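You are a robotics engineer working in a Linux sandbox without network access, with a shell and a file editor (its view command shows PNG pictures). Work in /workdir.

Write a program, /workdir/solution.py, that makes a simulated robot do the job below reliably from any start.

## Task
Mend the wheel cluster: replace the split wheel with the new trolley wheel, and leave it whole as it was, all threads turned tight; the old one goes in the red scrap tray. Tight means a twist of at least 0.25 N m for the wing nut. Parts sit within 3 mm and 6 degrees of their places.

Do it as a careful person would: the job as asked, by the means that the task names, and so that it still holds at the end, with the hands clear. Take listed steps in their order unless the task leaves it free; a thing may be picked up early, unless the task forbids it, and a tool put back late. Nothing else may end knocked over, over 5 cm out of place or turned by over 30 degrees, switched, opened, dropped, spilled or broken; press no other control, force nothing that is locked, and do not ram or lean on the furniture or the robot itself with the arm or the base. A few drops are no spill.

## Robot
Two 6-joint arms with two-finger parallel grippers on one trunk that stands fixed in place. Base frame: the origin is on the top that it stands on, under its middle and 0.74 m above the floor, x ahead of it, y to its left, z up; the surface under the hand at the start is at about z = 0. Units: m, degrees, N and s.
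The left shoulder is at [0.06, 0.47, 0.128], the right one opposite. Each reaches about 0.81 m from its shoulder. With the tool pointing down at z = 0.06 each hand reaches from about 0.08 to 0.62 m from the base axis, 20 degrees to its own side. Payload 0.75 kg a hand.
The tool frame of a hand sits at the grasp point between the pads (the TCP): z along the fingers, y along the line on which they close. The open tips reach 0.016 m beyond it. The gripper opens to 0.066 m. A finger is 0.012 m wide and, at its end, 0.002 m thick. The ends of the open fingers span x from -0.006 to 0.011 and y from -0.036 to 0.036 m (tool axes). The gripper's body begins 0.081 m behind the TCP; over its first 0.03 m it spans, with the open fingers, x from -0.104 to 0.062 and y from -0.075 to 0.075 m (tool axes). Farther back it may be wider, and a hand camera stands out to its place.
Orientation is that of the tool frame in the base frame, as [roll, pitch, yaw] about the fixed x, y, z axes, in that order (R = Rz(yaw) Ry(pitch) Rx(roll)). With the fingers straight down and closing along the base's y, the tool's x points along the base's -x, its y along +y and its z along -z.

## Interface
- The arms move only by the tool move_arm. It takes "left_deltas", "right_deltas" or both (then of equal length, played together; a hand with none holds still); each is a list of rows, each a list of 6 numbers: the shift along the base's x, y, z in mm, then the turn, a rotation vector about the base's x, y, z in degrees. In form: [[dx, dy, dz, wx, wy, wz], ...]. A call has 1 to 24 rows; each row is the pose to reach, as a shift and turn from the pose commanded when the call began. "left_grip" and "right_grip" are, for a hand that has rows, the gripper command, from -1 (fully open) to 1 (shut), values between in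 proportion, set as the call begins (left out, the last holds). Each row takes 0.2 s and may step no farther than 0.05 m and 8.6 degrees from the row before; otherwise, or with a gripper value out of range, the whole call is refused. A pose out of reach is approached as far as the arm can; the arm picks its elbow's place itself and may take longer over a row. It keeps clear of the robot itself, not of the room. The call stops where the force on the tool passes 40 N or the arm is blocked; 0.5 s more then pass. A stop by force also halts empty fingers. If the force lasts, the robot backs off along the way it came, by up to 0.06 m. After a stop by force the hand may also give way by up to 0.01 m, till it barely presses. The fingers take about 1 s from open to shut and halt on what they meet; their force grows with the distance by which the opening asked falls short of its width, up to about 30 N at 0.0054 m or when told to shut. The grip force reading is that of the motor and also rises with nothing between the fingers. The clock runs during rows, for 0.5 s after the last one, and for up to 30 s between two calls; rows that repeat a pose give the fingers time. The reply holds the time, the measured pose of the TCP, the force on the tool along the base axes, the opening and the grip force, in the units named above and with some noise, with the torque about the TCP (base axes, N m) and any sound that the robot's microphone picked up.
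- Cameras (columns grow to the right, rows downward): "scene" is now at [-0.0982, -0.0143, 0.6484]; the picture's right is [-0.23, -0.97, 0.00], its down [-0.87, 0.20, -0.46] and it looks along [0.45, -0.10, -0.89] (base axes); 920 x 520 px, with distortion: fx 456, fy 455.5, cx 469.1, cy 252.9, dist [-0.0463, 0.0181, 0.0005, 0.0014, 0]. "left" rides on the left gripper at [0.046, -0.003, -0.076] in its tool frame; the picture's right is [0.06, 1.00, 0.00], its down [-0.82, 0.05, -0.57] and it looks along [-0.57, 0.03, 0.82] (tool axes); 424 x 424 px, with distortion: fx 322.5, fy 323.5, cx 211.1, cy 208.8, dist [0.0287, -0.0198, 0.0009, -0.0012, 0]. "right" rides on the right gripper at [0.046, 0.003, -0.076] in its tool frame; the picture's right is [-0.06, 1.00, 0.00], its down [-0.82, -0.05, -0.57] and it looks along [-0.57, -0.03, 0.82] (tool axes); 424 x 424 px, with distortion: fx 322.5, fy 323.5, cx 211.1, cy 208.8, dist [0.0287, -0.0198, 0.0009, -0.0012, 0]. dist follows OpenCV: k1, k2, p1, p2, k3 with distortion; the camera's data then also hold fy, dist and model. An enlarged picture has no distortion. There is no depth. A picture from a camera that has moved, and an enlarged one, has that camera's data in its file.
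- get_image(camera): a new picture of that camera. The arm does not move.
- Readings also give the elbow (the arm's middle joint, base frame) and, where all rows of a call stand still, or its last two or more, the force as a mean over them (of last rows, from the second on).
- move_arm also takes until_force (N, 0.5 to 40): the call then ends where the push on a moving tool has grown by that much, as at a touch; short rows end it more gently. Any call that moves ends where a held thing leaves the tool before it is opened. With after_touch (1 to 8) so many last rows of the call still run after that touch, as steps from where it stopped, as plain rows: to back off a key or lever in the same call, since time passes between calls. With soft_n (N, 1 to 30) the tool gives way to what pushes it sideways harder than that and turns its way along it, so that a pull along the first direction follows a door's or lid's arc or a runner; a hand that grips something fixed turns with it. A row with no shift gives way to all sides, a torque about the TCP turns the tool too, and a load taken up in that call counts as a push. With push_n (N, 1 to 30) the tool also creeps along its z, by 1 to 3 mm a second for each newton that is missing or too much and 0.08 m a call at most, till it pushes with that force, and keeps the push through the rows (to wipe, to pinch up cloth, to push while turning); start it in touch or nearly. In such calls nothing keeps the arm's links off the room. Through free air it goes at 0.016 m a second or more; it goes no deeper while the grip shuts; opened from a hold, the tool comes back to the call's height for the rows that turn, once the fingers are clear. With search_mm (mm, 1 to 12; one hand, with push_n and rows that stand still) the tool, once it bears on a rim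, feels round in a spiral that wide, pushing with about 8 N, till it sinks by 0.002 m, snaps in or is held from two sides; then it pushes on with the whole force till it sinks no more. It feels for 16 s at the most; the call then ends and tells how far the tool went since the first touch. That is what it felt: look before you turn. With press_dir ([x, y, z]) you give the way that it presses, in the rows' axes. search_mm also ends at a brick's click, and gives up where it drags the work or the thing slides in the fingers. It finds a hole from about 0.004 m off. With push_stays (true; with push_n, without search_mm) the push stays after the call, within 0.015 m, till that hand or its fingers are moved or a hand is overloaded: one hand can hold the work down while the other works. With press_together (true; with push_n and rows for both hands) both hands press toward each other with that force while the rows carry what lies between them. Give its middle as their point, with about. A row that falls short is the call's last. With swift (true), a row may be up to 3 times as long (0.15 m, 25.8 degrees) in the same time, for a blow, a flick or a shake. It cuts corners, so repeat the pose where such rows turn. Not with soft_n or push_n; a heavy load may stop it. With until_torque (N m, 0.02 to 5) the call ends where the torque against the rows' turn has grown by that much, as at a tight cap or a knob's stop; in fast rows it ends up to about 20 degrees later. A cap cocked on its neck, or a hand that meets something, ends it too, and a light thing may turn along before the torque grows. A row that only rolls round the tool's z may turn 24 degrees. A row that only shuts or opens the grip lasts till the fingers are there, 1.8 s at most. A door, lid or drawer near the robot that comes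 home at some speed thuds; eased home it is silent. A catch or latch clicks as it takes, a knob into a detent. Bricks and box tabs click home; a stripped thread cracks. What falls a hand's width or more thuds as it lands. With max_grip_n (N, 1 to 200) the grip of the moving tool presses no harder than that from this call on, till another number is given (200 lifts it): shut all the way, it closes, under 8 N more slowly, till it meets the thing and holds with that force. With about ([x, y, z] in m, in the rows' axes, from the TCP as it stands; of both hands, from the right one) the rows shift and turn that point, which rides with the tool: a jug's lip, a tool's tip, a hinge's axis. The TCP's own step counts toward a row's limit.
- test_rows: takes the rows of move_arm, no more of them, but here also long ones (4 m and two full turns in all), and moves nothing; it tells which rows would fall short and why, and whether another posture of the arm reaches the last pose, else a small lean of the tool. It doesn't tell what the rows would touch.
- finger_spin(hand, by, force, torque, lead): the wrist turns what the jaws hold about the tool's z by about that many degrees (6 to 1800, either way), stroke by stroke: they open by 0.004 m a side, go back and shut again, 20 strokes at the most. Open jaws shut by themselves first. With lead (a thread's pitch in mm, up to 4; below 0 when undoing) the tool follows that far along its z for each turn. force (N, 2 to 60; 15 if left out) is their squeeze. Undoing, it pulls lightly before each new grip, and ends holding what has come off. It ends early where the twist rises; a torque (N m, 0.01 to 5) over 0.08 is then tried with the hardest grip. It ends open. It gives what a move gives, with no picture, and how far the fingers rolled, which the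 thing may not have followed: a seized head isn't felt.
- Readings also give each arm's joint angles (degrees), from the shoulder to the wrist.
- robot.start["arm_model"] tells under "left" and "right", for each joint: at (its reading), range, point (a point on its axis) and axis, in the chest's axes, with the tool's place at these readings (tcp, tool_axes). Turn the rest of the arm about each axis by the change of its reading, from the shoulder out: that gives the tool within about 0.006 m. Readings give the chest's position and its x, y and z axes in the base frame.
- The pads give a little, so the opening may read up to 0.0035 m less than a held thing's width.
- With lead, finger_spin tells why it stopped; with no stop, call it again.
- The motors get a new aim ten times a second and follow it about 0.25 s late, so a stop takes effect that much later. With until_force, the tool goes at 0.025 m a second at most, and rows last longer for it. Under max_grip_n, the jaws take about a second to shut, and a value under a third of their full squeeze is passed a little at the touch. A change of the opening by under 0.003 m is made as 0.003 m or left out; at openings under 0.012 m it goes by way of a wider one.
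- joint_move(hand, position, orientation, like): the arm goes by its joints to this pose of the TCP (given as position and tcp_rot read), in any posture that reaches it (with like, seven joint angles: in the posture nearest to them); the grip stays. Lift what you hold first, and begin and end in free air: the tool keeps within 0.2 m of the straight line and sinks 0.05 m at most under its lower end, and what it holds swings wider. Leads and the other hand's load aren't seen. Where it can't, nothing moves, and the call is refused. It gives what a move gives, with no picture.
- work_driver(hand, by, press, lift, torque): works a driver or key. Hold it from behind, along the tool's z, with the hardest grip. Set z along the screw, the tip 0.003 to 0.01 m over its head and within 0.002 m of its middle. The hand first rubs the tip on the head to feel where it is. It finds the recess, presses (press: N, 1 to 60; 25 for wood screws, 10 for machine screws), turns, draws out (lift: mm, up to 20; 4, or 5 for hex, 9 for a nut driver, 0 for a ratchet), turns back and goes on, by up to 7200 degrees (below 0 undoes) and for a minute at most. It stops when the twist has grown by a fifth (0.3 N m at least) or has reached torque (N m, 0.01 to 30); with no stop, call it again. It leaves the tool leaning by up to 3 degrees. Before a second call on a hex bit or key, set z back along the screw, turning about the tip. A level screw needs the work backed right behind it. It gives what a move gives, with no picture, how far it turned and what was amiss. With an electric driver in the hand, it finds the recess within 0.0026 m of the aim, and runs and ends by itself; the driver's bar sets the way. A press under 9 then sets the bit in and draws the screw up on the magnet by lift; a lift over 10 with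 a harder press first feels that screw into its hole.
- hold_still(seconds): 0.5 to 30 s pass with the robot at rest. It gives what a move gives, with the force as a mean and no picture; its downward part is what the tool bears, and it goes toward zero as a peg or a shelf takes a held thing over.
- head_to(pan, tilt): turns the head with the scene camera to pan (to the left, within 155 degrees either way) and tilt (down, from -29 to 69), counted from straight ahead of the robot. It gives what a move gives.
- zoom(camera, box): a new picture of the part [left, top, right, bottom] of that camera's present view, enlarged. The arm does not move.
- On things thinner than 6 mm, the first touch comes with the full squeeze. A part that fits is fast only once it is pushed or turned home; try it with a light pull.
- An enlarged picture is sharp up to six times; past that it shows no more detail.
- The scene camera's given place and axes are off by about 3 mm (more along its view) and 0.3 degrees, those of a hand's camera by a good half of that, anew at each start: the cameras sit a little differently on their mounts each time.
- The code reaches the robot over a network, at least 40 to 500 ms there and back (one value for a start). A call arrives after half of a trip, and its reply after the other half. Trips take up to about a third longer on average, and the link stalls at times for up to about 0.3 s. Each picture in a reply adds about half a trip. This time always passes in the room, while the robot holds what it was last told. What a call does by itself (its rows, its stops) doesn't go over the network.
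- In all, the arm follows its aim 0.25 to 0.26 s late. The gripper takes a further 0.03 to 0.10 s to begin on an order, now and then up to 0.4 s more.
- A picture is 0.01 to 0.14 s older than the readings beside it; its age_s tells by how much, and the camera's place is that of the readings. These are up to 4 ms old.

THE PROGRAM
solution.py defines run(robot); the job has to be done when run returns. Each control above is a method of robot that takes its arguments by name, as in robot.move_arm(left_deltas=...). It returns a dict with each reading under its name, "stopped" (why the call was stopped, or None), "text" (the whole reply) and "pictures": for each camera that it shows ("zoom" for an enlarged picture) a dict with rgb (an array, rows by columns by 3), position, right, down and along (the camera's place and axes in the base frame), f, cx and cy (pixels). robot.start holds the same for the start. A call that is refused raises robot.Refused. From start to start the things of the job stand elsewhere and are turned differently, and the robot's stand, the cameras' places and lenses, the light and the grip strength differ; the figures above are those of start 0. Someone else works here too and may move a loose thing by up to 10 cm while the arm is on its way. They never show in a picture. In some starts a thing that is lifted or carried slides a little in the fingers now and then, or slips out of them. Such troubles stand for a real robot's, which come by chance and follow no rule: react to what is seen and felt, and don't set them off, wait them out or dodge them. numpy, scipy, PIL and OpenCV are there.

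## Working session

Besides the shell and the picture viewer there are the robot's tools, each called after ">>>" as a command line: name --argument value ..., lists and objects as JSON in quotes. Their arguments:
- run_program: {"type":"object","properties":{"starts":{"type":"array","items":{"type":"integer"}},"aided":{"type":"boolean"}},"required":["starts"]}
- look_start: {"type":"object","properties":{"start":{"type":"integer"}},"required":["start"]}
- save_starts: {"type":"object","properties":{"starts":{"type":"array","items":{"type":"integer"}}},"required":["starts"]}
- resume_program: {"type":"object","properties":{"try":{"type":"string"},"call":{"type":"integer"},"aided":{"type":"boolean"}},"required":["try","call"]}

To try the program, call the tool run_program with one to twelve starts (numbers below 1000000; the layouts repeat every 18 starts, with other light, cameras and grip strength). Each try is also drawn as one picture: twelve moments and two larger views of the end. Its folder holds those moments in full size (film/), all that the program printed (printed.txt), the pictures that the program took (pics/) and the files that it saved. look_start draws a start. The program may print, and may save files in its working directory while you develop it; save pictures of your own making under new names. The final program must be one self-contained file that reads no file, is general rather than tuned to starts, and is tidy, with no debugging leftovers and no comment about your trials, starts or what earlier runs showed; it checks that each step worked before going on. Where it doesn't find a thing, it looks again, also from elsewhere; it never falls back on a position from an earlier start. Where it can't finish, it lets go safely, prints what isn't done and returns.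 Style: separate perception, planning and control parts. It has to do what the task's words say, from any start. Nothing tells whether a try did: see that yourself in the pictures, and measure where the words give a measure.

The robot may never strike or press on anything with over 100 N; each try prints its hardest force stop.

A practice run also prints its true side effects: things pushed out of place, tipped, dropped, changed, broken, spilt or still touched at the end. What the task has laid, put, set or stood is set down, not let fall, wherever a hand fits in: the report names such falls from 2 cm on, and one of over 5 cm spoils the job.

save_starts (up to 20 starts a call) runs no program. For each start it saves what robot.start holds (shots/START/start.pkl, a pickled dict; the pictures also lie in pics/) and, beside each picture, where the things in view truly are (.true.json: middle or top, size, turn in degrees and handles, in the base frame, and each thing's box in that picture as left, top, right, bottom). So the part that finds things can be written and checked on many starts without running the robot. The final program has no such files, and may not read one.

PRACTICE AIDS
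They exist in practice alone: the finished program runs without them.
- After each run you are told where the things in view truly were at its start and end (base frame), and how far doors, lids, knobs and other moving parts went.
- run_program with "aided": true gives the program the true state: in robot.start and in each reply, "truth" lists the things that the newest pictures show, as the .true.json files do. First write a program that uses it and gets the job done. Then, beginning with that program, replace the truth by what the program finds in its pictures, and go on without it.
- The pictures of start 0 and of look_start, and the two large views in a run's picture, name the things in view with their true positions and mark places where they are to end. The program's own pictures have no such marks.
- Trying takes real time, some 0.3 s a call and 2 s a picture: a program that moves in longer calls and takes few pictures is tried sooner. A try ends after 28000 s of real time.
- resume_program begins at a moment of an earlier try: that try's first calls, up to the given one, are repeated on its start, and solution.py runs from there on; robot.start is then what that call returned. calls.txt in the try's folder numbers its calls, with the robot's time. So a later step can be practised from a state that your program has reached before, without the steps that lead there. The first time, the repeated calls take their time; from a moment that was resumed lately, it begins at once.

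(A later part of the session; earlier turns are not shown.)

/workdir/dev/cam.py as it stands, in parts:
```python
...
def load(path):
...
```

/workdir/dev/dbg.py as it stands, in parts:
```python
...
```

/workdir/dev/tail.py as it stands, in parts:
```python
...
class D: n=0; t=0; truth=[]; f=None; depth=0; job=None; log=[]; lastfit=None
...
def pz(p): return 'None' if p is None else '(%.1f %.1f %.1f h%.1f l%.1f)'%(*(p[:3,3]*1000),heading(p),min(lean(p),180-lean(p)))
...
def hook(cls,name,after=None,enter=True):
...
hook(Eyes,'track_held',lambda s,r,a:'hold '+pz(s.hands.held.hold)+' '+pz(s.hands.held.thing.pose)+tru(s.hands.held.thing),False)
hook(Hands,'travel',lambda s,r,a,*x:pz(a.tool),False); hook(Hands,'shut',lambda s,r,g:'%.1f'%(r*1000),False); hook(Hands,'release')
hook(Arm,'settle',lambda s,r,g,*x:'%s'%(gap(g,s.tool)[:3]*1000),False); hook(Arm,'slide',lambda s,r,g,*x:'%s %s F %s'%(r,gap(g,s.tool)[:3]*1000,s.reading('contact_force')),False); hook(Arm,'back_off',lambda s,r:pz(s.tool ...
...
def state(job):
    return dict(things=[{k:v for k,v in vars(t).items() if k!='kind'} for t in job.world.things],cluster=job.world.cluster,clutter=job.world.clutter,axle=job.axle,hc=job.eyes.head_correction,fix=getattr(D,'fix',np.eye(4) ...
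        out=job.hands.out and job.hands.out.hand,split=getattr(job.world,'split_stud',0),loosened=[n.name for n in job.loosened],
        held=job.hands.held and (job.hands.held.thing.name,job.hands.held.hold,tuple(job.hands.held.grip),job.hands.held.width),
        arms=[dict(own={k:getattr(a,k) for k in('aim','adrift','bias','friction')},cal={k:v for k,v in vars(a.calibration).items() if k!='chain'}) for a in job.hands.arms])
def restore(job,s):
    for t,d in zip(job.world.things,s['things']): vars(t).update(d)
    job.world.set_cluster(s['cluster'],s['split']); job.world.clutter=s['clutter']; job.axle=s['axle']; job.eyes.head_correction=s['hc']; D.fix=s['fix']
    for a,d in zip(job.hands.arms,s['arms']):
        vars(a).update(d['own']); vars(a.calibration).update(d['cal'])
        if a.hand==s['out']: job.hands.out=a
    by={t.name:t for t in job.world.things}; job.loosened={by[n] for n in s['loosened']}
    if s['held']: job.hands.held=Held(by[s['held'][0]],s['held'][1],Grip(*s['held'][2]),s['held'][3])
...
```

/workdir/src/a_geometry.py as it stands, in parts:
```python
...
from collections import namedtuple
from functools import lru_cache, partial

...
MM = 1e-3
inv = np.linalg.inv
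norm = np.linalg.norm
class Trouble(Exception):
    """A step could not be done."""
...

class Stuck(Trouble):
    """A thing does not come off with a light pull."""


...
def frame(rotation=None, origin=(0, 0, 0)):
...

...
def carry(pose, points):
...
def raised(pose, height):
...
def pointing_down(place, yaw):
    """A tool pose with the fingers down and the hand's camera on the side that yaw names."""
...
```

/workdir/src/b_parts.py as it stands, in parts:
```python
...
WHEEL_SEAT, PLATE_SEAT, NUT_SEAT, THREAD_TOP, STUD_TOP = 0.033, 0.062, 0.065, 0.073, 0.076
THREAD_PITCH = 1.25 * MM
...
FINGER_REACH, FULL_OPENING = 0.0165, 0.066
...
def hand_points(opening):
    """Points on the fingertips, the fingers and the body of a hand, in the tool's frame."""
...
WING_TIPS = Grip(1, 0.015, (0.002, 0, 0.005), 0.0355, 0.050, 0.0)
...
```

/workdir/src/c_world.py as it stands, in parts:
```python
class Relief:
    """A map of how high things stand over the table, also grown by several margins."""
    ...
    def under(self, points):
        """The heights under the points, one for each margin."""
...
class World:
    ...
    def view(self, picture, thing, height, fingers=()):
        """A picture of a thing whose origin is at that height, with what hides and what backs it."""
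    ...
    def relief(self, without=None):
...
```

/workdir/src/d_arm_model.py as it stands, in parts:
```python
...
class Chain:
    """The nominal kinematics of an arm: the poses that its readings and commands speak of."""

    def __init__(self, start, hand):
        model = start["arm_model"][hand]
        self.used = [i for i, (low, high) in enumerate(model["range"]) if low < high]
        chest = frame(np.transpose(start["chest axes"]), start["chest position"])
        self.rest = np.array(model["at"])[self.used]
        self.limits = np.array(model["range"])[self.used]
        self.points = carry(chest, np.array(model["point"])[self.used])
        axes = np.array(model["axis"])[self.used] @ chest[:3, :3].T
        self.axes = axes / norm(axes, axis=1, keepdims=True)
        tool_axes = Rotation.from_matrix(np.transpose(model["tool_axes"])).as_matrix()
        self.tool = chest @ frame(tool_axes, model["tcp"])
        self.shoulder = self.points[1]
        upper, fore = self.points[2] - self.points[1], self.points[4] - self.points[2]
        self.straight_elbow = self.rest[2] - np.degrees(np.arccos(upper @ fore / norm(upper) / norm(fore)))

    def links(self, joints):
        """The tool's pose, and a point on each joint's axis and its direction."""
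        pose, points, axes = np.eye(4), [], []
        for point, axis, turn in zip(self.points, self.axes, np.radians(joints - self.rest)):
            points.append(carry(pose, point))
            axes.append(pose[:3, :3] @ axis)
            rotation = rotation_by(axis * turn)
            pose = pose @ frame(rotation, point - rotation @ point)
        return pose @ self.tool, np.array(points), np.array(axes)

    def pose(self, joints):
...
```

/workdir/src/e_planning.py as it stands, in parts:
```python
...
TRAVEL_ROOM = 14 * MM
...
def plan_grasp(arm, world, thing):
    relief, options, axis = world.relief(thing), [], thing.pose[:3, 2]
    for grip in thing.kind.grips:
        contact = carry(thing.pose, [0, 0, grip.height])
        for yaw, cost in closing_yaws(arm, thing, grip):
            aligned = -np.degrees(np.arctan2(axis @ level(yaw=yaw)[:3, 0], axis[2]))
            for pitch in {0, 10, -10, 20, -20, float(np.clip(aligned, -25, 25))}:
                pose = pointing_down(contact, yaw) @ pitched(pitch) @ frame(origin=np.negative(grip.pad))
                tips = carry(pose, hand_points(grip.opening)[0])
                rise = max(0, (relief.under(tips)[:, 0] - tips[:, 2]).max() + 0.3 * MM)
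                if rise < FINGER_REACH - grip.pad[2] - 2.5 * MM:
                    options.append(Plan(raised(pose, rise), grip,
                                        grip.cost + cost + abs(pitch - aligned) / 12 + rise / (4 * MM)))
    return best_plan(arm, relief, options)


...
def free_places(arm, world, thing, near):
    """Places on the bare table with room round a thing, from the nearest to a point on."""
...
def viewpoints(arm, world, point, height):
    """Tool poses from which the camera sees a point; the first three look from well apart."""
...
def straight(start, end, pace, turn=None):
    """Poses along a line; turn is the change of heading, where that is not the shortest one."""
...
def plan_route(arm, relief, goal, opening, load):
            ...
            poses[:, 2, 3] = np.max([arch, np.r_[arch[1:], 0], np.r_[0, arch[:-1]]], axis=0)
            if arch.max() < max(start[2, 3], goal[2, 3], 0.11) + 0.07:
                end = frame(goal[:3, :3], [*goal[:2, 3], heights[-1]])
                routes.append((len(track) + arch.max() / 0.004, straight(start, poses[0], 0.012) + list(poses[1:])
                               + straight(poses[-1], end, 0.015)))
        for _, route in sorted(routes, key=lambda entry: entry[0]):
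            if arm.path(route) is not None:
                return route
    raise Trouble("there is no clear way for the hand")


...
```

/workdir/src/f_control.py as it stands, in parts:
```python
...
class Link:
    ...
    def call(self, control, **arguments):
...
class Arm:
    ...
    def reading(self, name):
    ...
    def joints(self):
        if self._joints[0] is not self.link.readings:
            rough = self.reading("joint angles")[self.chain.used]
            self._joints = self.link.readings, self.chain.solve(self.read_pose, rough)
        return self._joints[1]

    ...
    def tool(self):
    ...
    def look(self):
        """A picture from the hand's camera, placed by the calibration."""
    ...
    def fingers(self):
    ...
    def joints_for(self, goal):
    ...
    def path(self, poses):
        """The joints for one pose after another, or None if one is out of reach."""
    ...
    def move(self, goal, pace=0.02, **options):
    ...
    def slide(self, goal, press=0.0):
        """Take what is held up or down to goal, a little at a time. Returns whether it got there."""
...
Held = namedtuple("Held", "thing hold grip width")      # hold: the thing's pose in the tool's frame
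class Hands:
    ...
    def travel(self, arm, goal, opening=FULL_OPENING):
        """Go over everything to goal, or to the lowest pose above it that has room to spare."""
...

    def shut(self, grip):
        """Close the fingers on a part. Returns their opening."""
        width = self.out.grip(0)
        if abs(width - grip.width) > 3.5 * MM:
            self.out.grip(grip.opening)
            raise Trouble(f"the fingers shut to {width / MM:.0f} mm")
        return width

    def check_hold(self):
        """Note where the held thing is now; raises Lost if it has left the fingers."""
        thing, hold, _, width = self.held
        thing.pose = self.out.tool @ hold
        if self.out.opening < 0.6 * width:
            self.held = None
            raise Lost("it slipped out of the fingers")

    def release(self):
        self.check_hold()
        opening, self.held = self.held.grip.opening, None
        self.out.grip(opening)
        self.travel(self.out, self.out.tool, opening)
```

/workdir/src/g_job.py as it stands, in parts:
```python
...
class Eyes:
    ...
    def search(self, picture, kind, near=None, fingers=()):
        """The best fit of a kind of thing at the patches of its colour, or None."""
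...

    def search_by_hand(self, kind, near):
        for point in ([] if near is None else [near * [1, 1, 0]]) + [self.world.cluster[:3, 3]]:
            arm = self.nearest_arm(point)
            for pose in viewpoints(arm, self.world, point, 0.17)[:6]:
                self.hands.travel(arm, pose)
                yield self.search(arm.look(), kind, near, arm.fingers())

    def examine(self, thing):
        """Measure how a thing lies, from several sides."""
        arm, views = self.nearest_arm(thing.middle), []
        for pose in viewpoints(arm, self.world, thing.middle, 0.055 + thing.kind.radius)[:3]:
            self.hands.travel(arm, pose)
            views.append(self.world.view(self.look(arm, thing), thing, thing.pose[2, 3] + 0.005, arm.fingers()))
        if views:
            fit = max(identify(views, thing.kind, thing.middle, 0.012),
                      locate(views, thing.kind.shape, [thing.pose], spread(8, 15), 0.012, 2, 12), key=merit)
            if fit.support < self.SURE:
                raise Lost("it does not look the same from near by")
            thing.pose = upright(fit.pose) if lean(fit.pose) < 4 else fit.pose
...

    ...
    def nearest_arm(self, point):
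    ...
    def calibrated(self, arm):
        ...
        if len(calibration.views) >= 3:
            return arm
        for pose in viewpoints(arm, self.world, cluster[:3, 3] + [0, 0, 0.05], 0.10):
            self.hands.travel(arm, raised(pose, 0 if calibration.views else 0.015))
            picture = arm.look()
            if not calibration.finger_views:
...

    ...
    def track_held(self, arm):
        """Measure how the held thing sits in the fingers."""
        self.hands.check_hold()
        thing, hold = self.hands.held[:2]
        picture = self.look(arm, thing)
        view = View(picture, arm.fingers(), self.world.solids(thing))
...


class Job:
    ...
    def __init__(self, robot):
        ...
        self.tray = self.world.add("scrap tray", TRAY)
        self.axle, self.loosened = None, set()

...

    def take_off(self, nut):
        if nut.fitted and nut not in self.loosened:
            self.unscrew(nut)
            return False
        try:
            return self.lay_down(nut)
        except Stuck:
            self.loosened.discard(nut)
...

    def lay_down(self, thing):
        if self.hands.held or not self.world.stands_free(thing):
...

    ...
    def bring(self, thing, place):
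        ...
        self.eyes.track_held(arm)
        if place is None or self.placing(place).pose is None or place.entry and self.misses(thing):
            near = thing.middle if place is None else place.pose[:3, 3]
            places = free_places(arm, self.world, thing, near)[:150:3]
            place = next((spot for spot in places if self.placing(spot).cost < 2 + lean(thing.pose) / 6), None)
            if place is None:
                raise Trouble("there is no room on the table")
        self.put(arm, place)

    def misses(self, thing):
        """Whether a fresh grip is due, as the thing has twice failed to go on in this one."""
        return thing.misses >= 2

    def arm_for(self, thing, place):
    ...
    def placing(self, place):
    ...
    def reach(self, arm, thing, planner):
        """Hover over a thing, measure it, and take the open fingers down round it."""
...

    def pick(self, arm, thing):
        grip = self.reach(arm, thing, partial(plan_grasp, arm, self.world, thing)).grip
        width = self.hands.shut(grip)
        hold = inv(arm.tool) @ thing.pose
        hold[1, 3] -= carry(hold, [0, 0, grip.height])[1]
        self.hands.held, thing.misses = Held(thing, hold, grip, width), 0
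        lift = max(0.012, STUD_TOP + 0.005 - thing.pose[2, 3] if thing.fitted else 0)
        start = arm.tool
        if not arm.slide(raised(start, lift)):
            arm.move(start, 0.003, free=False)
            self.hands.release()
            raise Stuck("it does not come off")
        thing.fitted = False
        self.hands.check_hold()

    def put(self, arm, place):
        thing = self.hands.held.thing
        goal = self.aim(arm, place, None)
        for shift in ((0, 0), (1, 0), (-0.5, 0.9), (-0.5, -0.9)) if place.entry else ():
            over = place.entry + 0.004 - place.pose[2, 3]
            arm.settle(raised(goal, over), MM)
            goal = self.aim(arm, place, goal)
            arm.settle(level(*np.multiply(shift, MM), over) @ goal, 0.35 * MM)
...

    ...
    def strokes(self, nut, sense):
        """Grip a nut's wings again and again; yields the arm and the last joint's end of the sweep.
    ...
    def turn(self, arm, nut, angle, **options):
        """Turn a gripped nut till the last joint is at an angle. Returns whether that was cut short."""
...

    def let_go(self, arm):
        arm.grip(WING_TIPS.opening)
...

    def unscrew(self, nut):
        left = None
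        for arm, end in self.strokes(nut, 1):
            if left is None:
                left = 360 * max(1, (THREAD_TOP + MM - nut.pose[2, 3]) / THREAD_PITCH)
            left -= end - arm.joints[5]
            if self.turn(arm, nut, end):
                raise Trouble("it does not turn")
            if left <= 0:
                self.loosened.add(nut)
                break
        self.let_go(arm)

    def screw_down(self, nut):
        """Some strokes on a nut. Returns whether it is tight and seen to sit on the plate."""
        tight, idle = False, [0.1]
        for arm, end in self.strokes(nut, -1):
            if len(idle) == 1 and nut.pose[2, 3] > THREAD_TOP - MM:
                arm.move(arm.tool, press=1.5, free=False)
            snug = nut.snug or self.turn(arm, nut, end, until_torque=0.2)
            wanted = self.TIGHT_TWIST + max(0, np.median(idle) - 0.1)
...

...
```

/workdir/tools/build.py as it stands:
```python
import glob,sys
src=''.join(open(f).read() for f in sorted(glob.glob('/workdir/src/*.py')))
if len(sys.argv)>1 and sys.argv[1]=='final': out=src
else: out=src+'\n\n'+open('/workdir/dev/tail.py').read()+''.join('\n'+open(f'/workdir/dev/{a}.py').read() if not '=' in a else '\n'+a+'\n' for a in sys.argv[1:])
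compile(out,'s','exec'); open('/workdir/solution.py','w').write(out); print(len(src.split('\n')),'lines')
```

View /workdir/runs/013_start0/film.png

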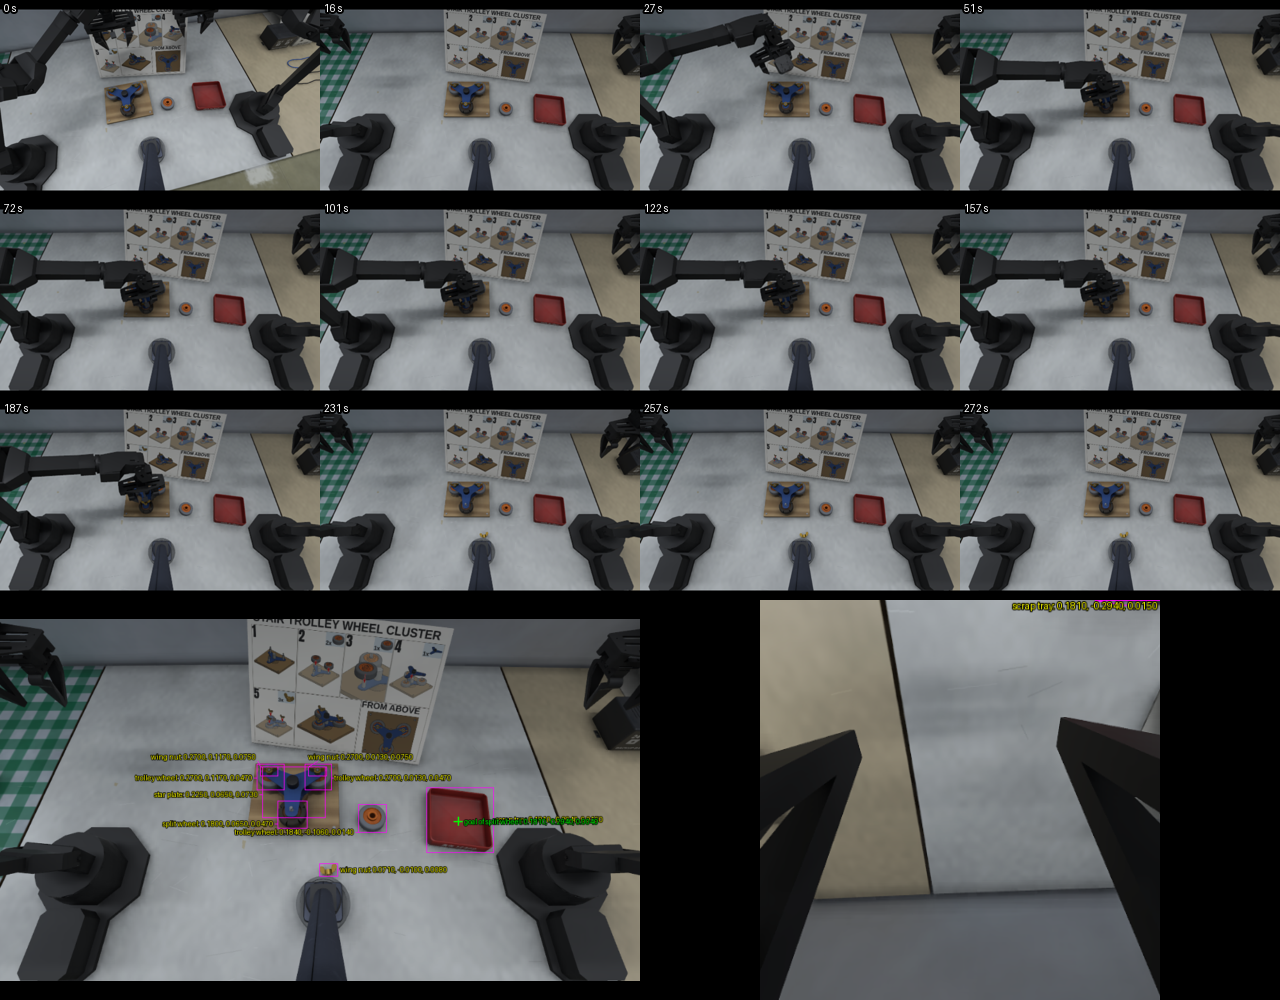

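```bash
cd /workdir; cat > dev/lg.py <<'E'
import pickle,sys,numpy as np
np.set_printoptions(precision=1,suppress=True,linewidth=200)
run,a,b=sys.argv[1],int(sys.argv[2]),int(sys.argv[3]); nm=sys.argv[4] if len(sys.argv)>4 else 'wing nut'
L=pickle.load(open(f'/workdir/runs/{run}/log.pkl','rb'))
for n,c,k,o in L:
    if not a<=n<=b or 'left_position' not in o: continue
    h='right' if 'right_deltas' in k or k.get('hand')=='right' else 'left'
    p=np.array(o[h+'_position'])
    t=[t for t in o.get('truth',[]) if t['name']==nm]
    t=min(t,key=lambda t:np.linalg.norm(np.array(t['centre'])-p)) if t else None
    d=k.get(h+'_deltas',[[0]*6])
    print(n,'%.1f'%o['time'],c[:5],len(d),np.array(d[-1]),'g',round(k.get(h+'_grip',9),2),p*1000,'F',o[h+'_contact_force'],'Mz',o[h+'_moment'][2],'op %.1f'%(o[h+'_opening']*1000),t and (np.array(t['centre'])*1000,t['yaw'],t['tilt']),o.get('stopped') or '')
E
python3 dev/lg.py 013_start0 69 95; ls runs/013_start0/pics | sed -n '1,400p' | tr '\n' ' ' | cut -c1-600
```

```text
70 142.9 move_ 4 [ 0.5 -0.1 -5.3  0.1  0.1  1.7] g 9 [183.1  71.1 115.9] F [0.5, -0.1, -0.9] Mz -0.01 op 50.0 (array([180.,  65.,  81.]), 106.0, 0) 
71 145.2 move_ 8 [  0.3  -0.5 -24.9  -0.   -0.    0. ] g 9 [183.5  71.3  90.5] F [1.0, -2.7, -0.3] Mz 0.05 op 50.0 (array([180.,  65.,  81.]), 106.0, 0) 
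72 146.3 move_ 1 [0. 0. 0. 0. 0. 0.] g 1.0 [183.4  71.6  90.2] F [1.3, -4.4, -0.2] Mz 0.0 op 35.5 (array([180.,  65.,  81.]), 106.0, 0) 
73 148.8 move_ 9 [  0.    0.    0.6   2.1   0.6 180.3] g 9 [182.   71.1  90.4] F [-0.2, -0.7, -4.5] Mz -0.03 op 35.0 (array([180.,  65.,  81.]), -74.0, 0) 
74 152.7 move_ 13 [   0.     0.     0.    -2.1   -0.6 -180.2] g -0.52 [183.3  71.3  90.4] F [1.9, -6.1, 0.7] Mz 0.01 op 50.0 (array([180.,  65.,  81.]), -74.0, 0) 
75 153.9 move_ 1 [0. 0. 0. 0. 0. 0.] g 1.0 [183.3  71.6  90.3] F [1.5, -4.2, 0.3] Mz 0.01 op 35.0 (array([180.,  65.,  81.]), -74.0, 0) 
76 156.6 move_ 9 [  0.    0.    0.6   2.1   0.6 180.2] g 9 [182.   71.3  90.9] F [-0.7, -2.2, 0.1] Mz -0.06 op 35.0 (array([180.,  65.,  82.]), 105.0, 0) 
77 160.4 move_ 13 [   0.     0.     0.    -2.1   -0.6 -180.3] g -0.52 [183.5  71.5  90.9] F [1.3, -3.1, -0.4] Mz 0.05 op 50.0 (array([180.,  65.,  82.]), 105.0, 0) 
78 161.5 move_ 1 [0. 0. 0. 0. 0. 0.] g 1.0 [183.5  71.7  90.8] F [0.2, -0.5, -0.1] Mz 0.01 op 35.0 (array([180.,  65.,  82.]), 105.0, 0) 
79 164.2 move_ 9 [  0.    0.    0.4   2.1   0.6 180.3] g 9 [182.4  71.4  91.4] F [-1.0, -0.4, -0.2] Mz -0.05 op 35.0 (array([180.,  65.,  83.]), -75.0, 0) 
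80 167.6 move_ 13 [   0.     0.     0.    -2.1   -0.6 -180.1] g -0.52 [183.5  71.4  91.5] F [0.2, -3.8, -0.2] Mz 0.0 op 50.0 (array([180.,  65.,  83.]), -75.0, 0) 
81 168.9 move_ 1 [0. 0. 0. 0. 0. 0.] g 1.0 [183.7  71.3  91.7] F [0.0, 0.9, 0.3] Mz 0.03 op 34.7 (array([180.,  65.,  84.]), -75.0, 1) 
82 171.3 move_ 9 [  0.    0.    0.    2.1   0.6 180.1] g 9 [182.3  70.9  92. ] F [0.4, -4.9, 0.7] Mz 0.03 op 34.7 (array([180.,  65.,  84.]), 105.0, 1) 
83 175.2 move_ 13 [   0.     0.     0.    -2.1   -0.6 -180.3] g -0.52 [183.8  71.3  92. ] F [-0.2, 2.0, -2.6] Mz 0.06 op 49.7 (array([180.,  65.,  83.]), 105.0, 0) 
84 176.5 move_ 1 [0. 0. 0. 0. 0. 0.] g 1.0 [183.9  71.2  92.2] F [-0.1, 0.1, 0.6] Mz 0.0 op 34.3 (array([180.,  65.,  85.]), 105.0, 2) 
85 179.1 move_ 9 [  0.    0.    0.    2.1   0.6 180.3] g 9 [183.6  71.   92.4] F [0.3, 1.1, 0.5] Mz -0.03 op 34.3 (array([182.,  65.,  86.]), -75.0, 2) 
86 180.3 move_ 1 [0. 0. 0. 0. 0. 0.] g -0.52 [183.6  71.   92.5] F [0.6, -0.2, -0.5] Mz 0.0 op 50.3 (array([184.,  64.,  84.]), -76.0, 10) 
87 182.6 move_ 8 [-0.1  0.6 31.  -0.1  0.  -0. ] g -0.52 [183.8  71.1 122.8] F [0.6, -2.2, -1.3] Mz -0.01 op 50.3 (array([184.,  64.,  84.]), -76.0, 10) 
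88 184.9 move_ 7 [ 1.5  1.   0.3 -0.  -0.  -1.3] g -0.52 [185.2  72.4 122.3] F [-0.7, 0.4, -2.7] Mz -0.02 op 50.3 (array([184.,  64.,  84.]), -76.0, 10) 
90 187.1 move_ 4 [ 1.6 -1.4 -1.9  0.1 -0.1 -2.4] g 9 [185.9  71.6 121.6] F [-0.2, -1.3, 0.0] Mz -0.01 op 50.3 (array([184.,  64.,  84.]), -76.0, 10) 
91 188.6 move_ 4 [ 0.3 -0.5 -0.4  0.  -0.  -0. ] g 9 [186.3  71.1 121.1] F [0.6, -0.7, 0.1] Mz -0.01 op 50.3 (array([184.,  64.,  84.]), -76.0, 10) 
92 191.0 move_ 8 [  0.4  -1.  -25.1  -0.   -0.    0.1] g 9 [186.8  70.5  95.7] F [0.5, 0.0, -1.1] Mz 0.01 op 50.3 (array([184.,  64.,  84.]), -76.0, 10) 
93 192.4 move_ 1 [0. 0. 0. 0. 0. 0.] g 1.0 [186.9  70.4  95.8] F [1.2, 0.0, 0.2] Mz 0.02 op 0.0 (array([270., 117.,  75.]), -90.0, 0) 
94 193.9 move_ 1 [0. 0. 0. 0. 0. 0.] g -0.52 [186.9  70.3  95.9] F [0.2, 0.3, -0.6] Mz -0.01 op 49.6 (array([270., 117.,  75.]), -90.0, 0) 
95 196.4 move_ 8 [-0.5  1.  30.8 -0.1  0.  -0.1] g -0.52 [186.4  72.3 125.1] F [-1.9, 5.5, -5.0] Mz 0.02 op 49.6 (array([270., 117.,  75.]), -90.0, 0) 
000_left.json 000_left.png 000_right.json 000_right.png 000_scene.json 000_scene.png 010_scene.json 010_scene.png 012_scene.json 012_scene.png 014_scene.json 014_scene.png 015_zoom.json 015_zoom.png 017_scene.json 017_scene.png 021_left.json 021_left.png 024_left.json 024_left.png 027_left.json 027_left.png 029_left.json 029_left.png 058_left.json 058_left.png 088_left.json 088_left.png 112_left.json 112_left.png 120_left.json 120_left.png 125_scene.json 125_scene.png 126_zoom.json 126_zoom.png 130_right.json 130_right.png 132_right.json 132_right.png 137_scene.json 137_scene.png 138_zoom.json
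```

```bash
cd /workdir; cat > dev/off.py <<'E'
"""Offline: rebuild the job at a saved state, with the readings of a later call."""
import sys,pickle,glob,os
sys.path.insert(0,'/workdir/dev')
src=''.join(open(f).read() for f in sorted(glob.glob('/workdir/src/*.py')))
exec(compile(src+'\n'+open('/workdir/dev/tail.py').read(),'sol','exec'))
class Fake:
    Refused=RuntimeError
def load(run,call,at=None):
    s=pickle.load(open(f'/workdir/runs/{run}/state/{call}.pkl','rb')); r=Fake(); r.start=s['start']; D.f=sys.stdout
    job=Job(r); restore(job,s); L=pickle.load(open(f'/workdir/runs/{run}/log.pkl','rb'))
    job.eyes.link.readings=[o for n,c,k,o in L if n<=(at or call) and 'left_position' in o][-1]
    return job
E
ls runs/013_start0/state; cat > dev/t10.py <<'E'
exec(open('/workdir/dev/off.py').read())
job=load('013_start0',106); arm=job.hands.arms[1]; print(pz(arm.tool),arm.joints)
goal=pointing_down((.2756,.0032,.150),-15); relief=job.world.relief()
print(arm.joints_for(goal))
for p in straight(arm.tool,goal,.02):
    pts=np.vstack(hand_points(FULL_OPENING)); s=carry(p,pts)
    print(pz(p),[ (relief.under(s)[:,m]-Relief.MARGINS[m]+TRAVEL_ROOM-s[:,2]).max().round(3) for m in (5,3,1,0)], arm.path([p]))
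cv2.imwrite('view/relief.png',cv2.resize(np.clip(relief.heights*1500,0,255).astype(np.uint8)[::-1,::-1],None,fx=1.5,fy=1.5))
E
python3 dev/t10.py
```

```text
106.pkl
114.pkl
119.pkl
122.pkl
125.pkl
128.pkl
15.pkl
43.pkl
66.pkl
87.pkl
94.pkl
(226.3 14.6 145.9 h-105.1 l0.2) [71.3 30.6 61.3  1.1 86.7 -2.6]
[ 65.8  32.5  57.2   0.8  88.7 -98.2]
(230.1 13.7 146.2 h-98.2 l0.2) [np.float64(-0.03), np.float64(-0.03), np.float64(-0.042), np.float64(-0.05)] [array([ 70.9,  30.7,  61. ,   1. ,  86.8, -10. ])]
(233.8 12.8 146.6 h-91.2 l0.2) [np.float64(-0.031), np.float64(-0.031), np.float64(-0.031), np.float64(-0.036)] [array([ 70.4,  30.8,  60.7,   1. ,  87. , -17.3])]
(237.6 11.9 146.9 h-84.3 l0.2) [np.float64(-0.031), np.float64(-0.031), np.float64(-0.031), np.float64(-0.031)] [array([ 70. ,  30.9,  60.4,   1. ,  87.1, -24.7])]
(241.4 11.1 147.2 h-77.4 l0.1) [np.float64(-0.031), np.float64(-0.031), np.float64(-0.031), np.float64(-0.031)] [array([ 69.6,  31.1,  60.2,   1. ,  87.3, -32. ])]
(245.2 10.2 147.5 h-70.4 l0.1) [np.float64(-0.032), np.float64(-0.032), np.float64(-0.041), np.float64(-0.041)] [array([ 69.2,  31.2,  59.9,   0.9,  87.5, -39.4])]
(249.0 9.3 147.8 h-63.5 l0.1) [np.float64(-0.032), np.float64(-0.032), np.float64(-0.041), np.float64(-0.041)] [array([ 68.7,  31.4,  59.6,   0.9,  87.6, -46.7])]
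(252.8 8.4 148.1 h-56.6 l0.1) [np.float64(-0.032), np.float64(-0.032), np.float64(-0.053), np.float64(-0.053)] [array([ 68.3,  31.5,  59.3,   0.9,  87.8, -54.1])]
(256.6 7.6 148.4 h-49.6 l0.1) [np.float64(-0.033), np.float64(-0.033), np.float64(-0.053), np.float64(-0.053)] [array([ 67.9,  31.7,  58.9,   0.9,  87.9, -61.4])]
(260.4 6.7 148.7 h-42.7 l0.1) [np.float64(-0.033), np.float64(-0.038), np.float64(-0.053), np.float64(-0.058)] [array([ 67.5,  31.8,  58.6,   0.9,  88.1, -68.8])]
(264.2 5.8 149.1 h-35.8 l0.0) [np.float64(-0.033), np.float64(-0.045), np.float64(-0.054), np.float64(-0.059)] [array([ 67. ,  32. ,  58.3,   0.8,  88.2, -76.2])]
(268.0 4.9 149.4 h-28.9 l0.0) [np.float64(-0.034), np.float64(-0.046), np.float64(-0.054), np.float64(-0.059)] [array([ 66.6,  32.1,  57.9,   0.8,  88.4, -83.5])]
(271.8 4.1 149.7 h-21.9 l0.0) [np.float64(-0.034), np.float64(-0.046), np.float64(-0.054), np.float64(-0.06)] [array([ 66.2,  32.3,  57.6,   0.8,  88.5, -90.9])]
(275.6 3.2 150.0 h-15.0 l0.0) [np.float64(-0.034), np.float64(-0.046), np.float64(-0.055), np.float64(-0.06)] [array([ 65.8,  32.5,  57.2,   0.8,  88.7, -98.2])]
```

```bash
cd /workdir; cat > dev/t11.py <<'E'
exec(open('/workdir/dev/off.py').read())
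job=load('013_start0',106)
np.set_printoptions(precision=2)
for a in job.hands.arms:
    q=np.array([0,30,60,0,88,0.]); print(a.hand,pz(a.chain.pose(q)),a.chain.limits.tolist()); print(a.chain.links(q)[2].T)
E
python3 dev/t11.py
```

```text
left (568.5 470.0 158.6 h-180.0 l2.0) [[-175.0, 175.0], [-104.0, 70.0], [2.0, 178.0], [-175.0, 175.0], [-105.0, 126.0], [-175.0, 175.0]]
[[ 0.   -0.   -0.   -1.   -0.   -0.03]
 [ 0.    1.    1.    0.    1.    0.  ]
 [-1.    0.   -0.   -0.   -0.    1.  ]]
right (568.6 -470.0 158.5 h180.0 l2.1) [[-175.0, 175.0], [-104.0, 70.0], [2.0, 178.0], [-175.0, 175.0], [-105.0, 126.0], [-175.0, 175.0]]
[[ 0.    0.    0.    1.    0.    0.03]
 [ 0.    1.    1.   -0.    1.   -0.  ]
 [ 1.    0.   -0.    0.   -0.   -1.  ]]
```

```bash
cd /workdir; cat > tools/ed.py <<'E'
def sub(f,a,b,n=1):
    p='/workdir/'+(f if '/' in f else 'src/'+f); s=open(p).read()
    assert s.count(a)==n,(f,s.count(a),a[:70]); open(p,'w').write(s.replace(a,b))
def cut(f,a,b,new):
    """replace from the start of a up to (not including) b"""
    p='/workdir/'+(f if '/' in f else 'src/'+f); s=open(p).read()
    assert s.count(a)==1,(f,s.count(a),a); i=s.index(a); j=s.index(b,i+1) if b else len(s); open(p,'w').write(s[:i]+new+s[j:])
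E
cat > /tmp/e.py <<'E'
exec(open('/workdir/tools/ed.py').read())
sub('a_geometry.py','''class Stuck(Trouble):
    """A thing does not come off with a light pull."""''','''class NoWay(Trouble):
    """No route leads to a pose."""''')
sub('e_planning.py','raise Trouble("there is no clear way','raise NoWay("there is no clear way')
sub('e_planning.py','{0, 10, -10, 20, -20, float(np.clip(aligned, -25, 25))}','{*range(-40, 41, 10), float(np.clip(aligned, -25, 25))}')
cut('d_arm_model.py','    """The nominal kinematics','        tool_axes =','''    """The nominal kinematics of an arm: the poses that its readings and commands speak of.

    The arms are mirror images; joints are counted here so that they turn alike in both.
    """

    def __init__(self, start, hand):
        model = start["arm_model"][hand]
        self.used = [i for i, (low, high) in enumerate(model["range"]) if low < high]
        self.senses = np.array([1, 1, 1, 1, 1, 1] if hand == "left" else [-1, 1, 1, -1, 1, -1])
        chest = frame(np.transpose(start["chest axes"]), start["chest position"])
        self.rest = self.counted(model["at"])
        self.limits = np.sort(np.array(model["range"])[self.used] * self.senses[:, None])
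        self.points = carry(chest, np.array(model["point"])[self.used])
        axes = np.array(model["axis"])[self.used] @ chest[:3, :3].T * self.senses[:, None]
        self.axes = axes / norm(axes, axis=1, keepdims=True)
''')
sub('d_arm_model.py','''    def links(self, joints):''','''    def counted(self, readings):
        return np.array(readings)[self.used] * self.senses

    def links(self, joints):''')
sub('f_control.py','self.reading("joint angles")[self.chain.used]','self.chain.counted(self.reading("joint angles"))')
cut('g_job.py','    def search_by_hand','        if views:','''    def tour(self, arm, point, height):
        """Take the hand from one viewpoint over a point to the next."""
        for pose in viewpoints(arm, self.world, point, height):
            with suppress(NoWay):
                self.hands.travel(arm, pose)
                yield pose

    def search_by_hand(self, kind, near):
        for point in ([] if near is None else [near * [1, 1, 0]]) + [self.world.cluster[:3, 3]]:
            arm = self.nearest_arm(point)
            for _ in itertools.islice(self.tour(arm, point, 0.17), 6):
                yield self.search(arm.look(), kind, near, arm.fingers())

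    def examine(self, thing):
        """Measure how a thing lies, from several sides."""
        arm = self.nearest_arm(thing.middle)
        views = [self.world.view(self.look(arm, thing), thing, thing.pose[2, 3] + 0.005, arm.fingers())
                 for _ in itertools.islice(self.tour(arm, thing.middle, 0.055 + thing.kind.radius), 3)]
''')
sub('a_geometry.py','from functools','from contextlib import suppress\nfrom functools')
sub('g_job.py','''        for pose in viewpoints(arm, self.world, cluster[:3, 3] + [0, 0, 0.05], 0.10):
            self.hands.travel(arm, raised(pose, 0 if calibration.views else 0.015))
''','''        for _ in self.tour(arm, cluster[:3, 3] + [0, 0, 0.05], 0.105):
''')
sub('g_job.py','self.axle, self.loosened = None, set()','self.axle = None')
cut('g_job.py','    def take_off(self, nut)','    def lay_down','''    def take_off(self, nut):
        if not nut.fitted:
            return self.lay_down(nut)
        self.unscrew(nut)
        return False

''')
cut('g_job.py','        if place is None or self.placing','    def misses','''        if place is None or self.placing(place).pose is None or place.entry and self.misses(thing):
            place = self.spare_place(thing.middle if place is None else place.pose[:3, 3])
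        self.put(arm, place)

    def spare_place(self, near):
        """A place on the bare table for the held thing: the nearest good one, or else the best."""
        places = free_places(self.hands.out, self.world, self.hands.held.thing, near)[:150:3]
        if not places:
            raise Trouble("there is no room on the table")
        return min(places, key=lambda place: max(self.placing(place).cost, 2))

''')
cut('g_job.py','    def pick(self','    def put(self','''    def pick(self, arm, thing):
        grip = self.reach(arm, thing, partial(plan_grasp, arm, self.world, thing)).grip
        self.hands.shut(grip)
        if not self.lift(arm, thing, grip):
            self.hands.let_go(grip)
            raise Trouble("it does not come off")

    def lift(self, arm, thing, grip):
        """Raise what the fingers have shut on, with only a light pull. Returns whether it came."""
        start, hold = arm.tool, inv(arm.tool) @ thing.pose
        hold[1, 3] -= carry(hold, [0, 0, grip.height])[1]
        self.hands.held, thing.misses = Held(thing, hold, grip, arm.opening), 0
        height = STUD_TOP + 0.005 - thing.pose[2, 3] if thing.fitted else 0
        if arm.slide(raised(start, max(height, 0.012))):
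            thing.fitted = False
            self.hands.check_hold()
            return True
        arm.move(start, 0.003, free=False)
        self.hands.held = None
        return False

''')
cut('g_job.py','    def let_go(self, arm)','            snug = nut.snug','''    def unscrew(self, nut):
        """Some strokes on a nut. Once it may be free, each of them ends with a light pull."""
        for arm, end in self.strokes(nut, 1):
            if self.turn(arm, nut, end):
                raise Trouble("it does not turn")
            if nut.pose[2, 3] > THREAD_TOP - THREAD_PITCH and self.lift(arm, nut, WING_TIPS):
                return
        self.hands.let_go(WING_TIPS)

    def screw_down(self, nut):
        """Some strokes on a nut. Returns whether it is tight and seen to sit on the plate."""
        tight, idle = False, [0.1]
        for arm, end in self.strokes(nut, -1):
            if nut.pose[2, 3] > THREAD_TOP - 1.5 * THREAD_PITCH:
                depth = arm.tool[2, 3] - nut.pose[2, 3] - WING_TIPS.height - WING_TIPS.pad[2]
                arm.move(raised(arm.tool, min(-depth - 1.5 * MM, 0)), press=1.0, free=False)
''')
sub('g_job.py','        self.let_go(arm)\n','        self.hands.let_go(WING_TIPS)\n')
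cut('f_control.py','    def shut(self, grip)','    def check_hold','''    def shut(self, grip):
        """Close the fingers on a part."""
        width = self.out.grip(0)
        if abs(width - grip.width) > 3.5 * MM:
            self.out.grip(grip.opening)
            raise Trouble(f"the fingers shut to {width / MM:.0f} mm")

''')
cut('f_control.py','    def release(self)',None,'''    def let_go(self, grip):
        """Open the fingers and rise clear."""
        self.held = None
        self.out.grip(grip.opening)
        self.travel(self.out, self.out.tool, grip.opening)
''')
sub('g_job.py','        self.hands.release()\n','        self.hands.check_hold()\n        self.hands.let_go(self.hands.held.grip)\n')
sub('dev/tail.py',"lambda s,r,g:'%.1f'%(r*1000),False); hook(Hands,'release')","lambda s,r,g:'%.1f'%(s.out.opening*1000),False)")
sub('dev/tail.py',"loosened=[n.name for n in job.loosened],","")
sub('dev/tail.py',"; job.loosened={by[n] for n in s['loosened']}","")
E
python3 /tmp/e.py && python3 tools/build.py
```

```text
1747 lines
```

>>> run_program --starts '[0,15,2,11]' --aided true

```text
start 0: the program ran to its end; ended at 546 s after 258 calls; force stops 0; side effects: stair nut is still touched; picture: runs/014_start0/film.png
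truly, at the start (base frame, m): trolley wheel middle [0.27, 0.013, 0.047], turned -90.0 degrees; trolley wheel middle [0.27, 0.117, 0.047], turned -90.0 degrees; trolley wheel middle [0.184, -0.106, 0.014], turned 33.0 degrees; star plate middle [0.225, 0.065, 0.073], turned -90.0 degrees; wing nut middle [0.27, 0.013, 0.075], turned -90.0 degrees; wing nut middle [0.27, 0.117, 0.075], turned -90.0 degrees; wing nut middle [0.18, 0.065, 0.075], turned -90.0 degrees; split wheel middle [0.18, 0.065, 0.047], turned -90.0 degrees; red scrap tray top [0.181, -0.294, 0.004], turned -98.0 degrees; wheel cluster leaflet middle [0.459, -0.04, 0.133], turned -99.0 degrees; scrap tray middle [0.181, -0.294, 0.015], turned -98.0 degrees
truly, at the end (base frame, m): trolley wheel middle [0.27, 0.013, 0.047], turned -90.0 degrees; trolley wheel middle [0.27, 0.117, 0.047], turned -90.0 degrees; trolley wheel middle [0.184, -0.106, 0.014], turned 33.0 degrees; star plate middle [0.225, 0.065, 0.073], turned -90.0 degrees; wing nut middle [0.271, 0.013, 0.099], turned 121.0 degrees; wing nut middle [0.318, 0.233, 0.01], turned 136.0 degrees; wing nut middle [0.099, 0.133, 0.01], turned -90.0 degrees; split wheel middle [0.18, 0.065, 0.047], turned -90.0 degrees; red scrap tray top [0.181, -0.294, 0.004], turned -98.0 degrees; wheel cluster leaflet middle [0.459, -0.04, 0.133], turned -99.0 degrees; scrap tray middle [0.181, -0.294, 0.015], turned -98.0 degrees
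Done: find the parts.
Done: take off wing nut 1.
Done: take off wing nut 2.
  wing nut 3: the hand finds no way to set it down
  wing nut 3: the hand finds no way to set it down
  wing nut 3: the hand finds no way to set it down
  wing nut 3: the hand finds no way to set it down
  wing nut 3: the hand finds no way to set it down
  wing nut 3: the hand finds no way to set it down
  wing nut 3: the hand finds no way to set it down
  wing nut 3: the hand finds no way to set it down
Stopped: the hand finds no way to set it down. Not done: take off wing nut 3; take off the star plate; put the split wheel in the scrap tray; fit the new wheel; put the star plate back; tighten wing nut 1; tighten wing nut 2; tighten wing nut 3.
  wing nut 3: the hand finds no way to set it down
  wing nut 3: the hand finds no way to set it down
  wing nut 3: the hand finds no way to set it down
  wing nut 3: the hand finds no way to set it down
  wing nut 3: the hand finds no way to set it down
  wing nut 3: the hand finds no way to set it down
  wing nut 3: the hand finds no way to set it down
  wing nut 3: the hand finds no way to set it down
The hands are not clear: the hand finds no way to set it down.

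start 15: the program ran to its end; ended at 475 s after 196 calls; force stops 0; side effects: none; picture: runs/014_start15/film.png
truly, at the start (base frame, m): trolley wheel middle [0.13, -0.013, 0.047], turned 90.0 degrees; trolley wheel middle [0.13, -0.117, 0.047], turned 90.0 degrees; trolley wheel middle [0.336, 0.055, 0.014], turned -160.0 degrees; star plate middle [0.175, -0.065, 0.073], turned 90.0 degrees; wing nut middle [0.13, -0.013, 0.075], turned 90.0 degrees; wing nut middle [0.13, -0.117, 0.075], turned 90.0 degrees; wing nut middle [0.22, -0.065, 0.075], turned 90.0 degrees; split wheel middle [0.22, -0.065, 0.047], turned 90.0 degrees; red scrap tray top [0.184, 0.208, 0.004], turned 28.0 degrees; scrap tray middle [0.184, 0.208, 0.015], turned 28.0 degrees
truly, at the end (base frame, m): trolley wheel middle [0.13, -0.013, 0.047], turned 90.0 degrees; trolley wheel middle [0.13, -0.117, 0.047], turned 90.0 degrees; trolley wheel middle [0.336, 0.055, 0.014], turned -160.0 degrees; star plate middle [0.175, -0.065, 0.073], turned 90.0 degrees; wing nut middle [0.13, -0.013, 0.078], turned -150.0 degrees; wing nut middle [0.251, -0.255, 0.01], turned 30.0 degrees; wing nut middle [0.301, -0.125, 0.01], turned -120.0 degrees; split wheel middle [0.22, -0.065, 0.047], turned 90.0 degrees; red scrap tray top [0.184, 0.208, 0.004], turned 28.0 degrees; scrap tray middle [0.184, 0.208, 0.015], turned 28.0 degrees; wheel cluster leaflet middle [-0.159, 0.028, 0.133], turned 91.0 degrees
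Done: find the parts.
Done: take off wing nut 1.
Done: take off wing nut 2.
  wing nut 3: there is no clear way for the hand
  wing nut 3: there is no clear way for the hand
  wing nut 3: there is no clear way for the hand
  wing nut 3: there is no clear way for the hand
  wing nut 3: there is no clear way for the hand
  wing nut 3: there is no clear way for the hand
  wing nut 3: there is no clear way for the hand
  wing nut 3: there is no clear way for the hand
Stopped: there is no clear way for the hand. Not done: take off wing nut 3; take off the star plate; put the split wheel in the scrap tray; fit the new wheel; put the star plate back; tighten wing nut 1; tighten wing nut 2; tighten wing nut 3.
The hands are not clear: there is no clear way for the hand.

start 2: the program ran to its end; ended at 1344 s after 669 calls; force stops 0; side effects: none; picture: runs/014_start2/film.png
truly, at the start (base frame, m): trolley wheel middle [0.27, 0.013, 0.047], turned -90.0 degrees; trolley wheel middle [0.27, 0.117, 0.047], turned -90.0 degrees; trolley wheel middle [0.095, -0.04, 0.014], turned -9.0 degrees; star plate middle [0.225, 0.065, 0.073], turned -90.0 degrees; wing nut middle [0.27, 0.013, 0.075], turned -90.0 degrees; wing nut middle [0.27, 0.117, 0.075], turned -90.0 degrees; wing nut middle [0.18, 0.065, 0.075], turned -90.0 degrees; split wheel middle [0.18, 0.065, 0.047], turned -90.0 degrees; red scrap tray top [0.253, -0.275, 0.004], turned 47.0 degrees; wheel cluster leaflet middle [0.471, 0.016, 0.133], turned -86.0 degrees; scrap tray middle [0.253, -0.275, 0.015], turned 47.0 degrees
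truly, at the end (base frame, m): trolley wheel middle [0.27, 0.013, 0.047], turned -90.0 degrees; trolley wheel middle [0.27, 0.117, 0.047], turned -90.0 degrees; trolley wheel middle [0.18, 0.065, 0.047], turned 6.0 degrees; star plate middle [0.225, 0.066, 0.072], turned -90.0 degrees; wing nut middle [0.27, 0.013, 0.075], turned 64.0 degrees; wing nut middle [0.27, 0.117, 0.075], turned -133.0 degrees; wing nut middle [0.18, 0.065, 0.075], turned -115.0 degrees; split wheel middle [0.256, -0.275, 0.018], turned -120.0 degrees; red scrap tray top [0.255, -0.273, 0.004], turned 47.0 degrees; scrap tray middle [0.255, -0.273, 0.015], turned 47.0 degrees; small parcel middle [0.255, 0.83, 0.027], turned -93.0 degrees
Done: find the parts.
Done: take off wing nut 1.
Done: take off wing nut 2.
Done: take off wing nut 3.
Done: take off the star plate.
Done: put the split wheel in the scrap tray.
Done: fit the new wheel.
Done: put the star plate back.
Done: tighten wing nut 1.
Done: tighten wing nut 2.
Done: tighten wing nut 3.

start 11: the program ran to its end; ended at 1 s after 1 calls; force stops 0; side effects: none; picture: runs/014_start11/film.png
truly, at the start (base frame, m): trolley wheel middle [0.32, -0.037, 0.047], turned -90.0 degrees; trolley wheel middle [0.32, 0.067, 0.047], turned -90.0 degrees; trolley wheel middle [0.113, -0.187, 0.014], turned 38.0 degrees; star plate middle [0.275, 0.015, 0.073], turned -90.0 degrees; wing nut middle [0.32, -0.037, 0.075], turned -90.0 degrees; wing nut middle [0.32, 0.067, 0.075], turned -90.0 degrees; wing nut middle [0.23, 0.015, 0.075], turned -90.0 degrees; split wheel middle [0.23, 0.015, 0.047], turned -90.0 degrees; red scrap tray top [0.321, -0.35, 0.004], turned -101.0 degrees; scrap tray middle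 [0.321, -0.35, 0.015], turned -101.0 degrees; wheel cluster leaflet middle [0.533, -0.01, 0.133], turned -101.0 degrees
truly, at the end (base frame, m): trolley wheel middle [0.32, -0.037, 0.047], turned -90.0 degrees; trolley wheel middle [0.32, 0.067, 0.047], turned -90.0 degrees; trolley wheel middle [0.113, -0.187, 0.014], turned 38.0 degrees; star plate middle [0.275, 0.015, 0.073], turned -90.0 degrees; wing nut middle [0.32, -0.037, 0.075], turned -90.0 degrees; wing nut middle [0.32, 0.067, 0.075], turned -90.0 degrees; wing nut middle [0.23, 0.015, 0.075], turned -90.0 degrees; split wheel middle [0.23, 0.015, 0.047], turned -90.0 degrees; red scrap tray top [0.321, -0.35, 0.004], turned -101.0 degrees; wheel cluster leaflet middle [0.533, -0.01, 0.133], turned -101.0 degrees; scrap tray middle [0.321, -0.35, 0.015], turned -101.0 degrees
Stopped: the left arm does not reach. Not done: find the parts; take off wing nut 1; take off wing nut 2; take off wing nut 3; take off the star plate; put the split wheel in the scrap tray; fit the new wheel; put the star plate back; tighten wing nut 1; tighten wing nut 2; tighten wing nut 3.
```

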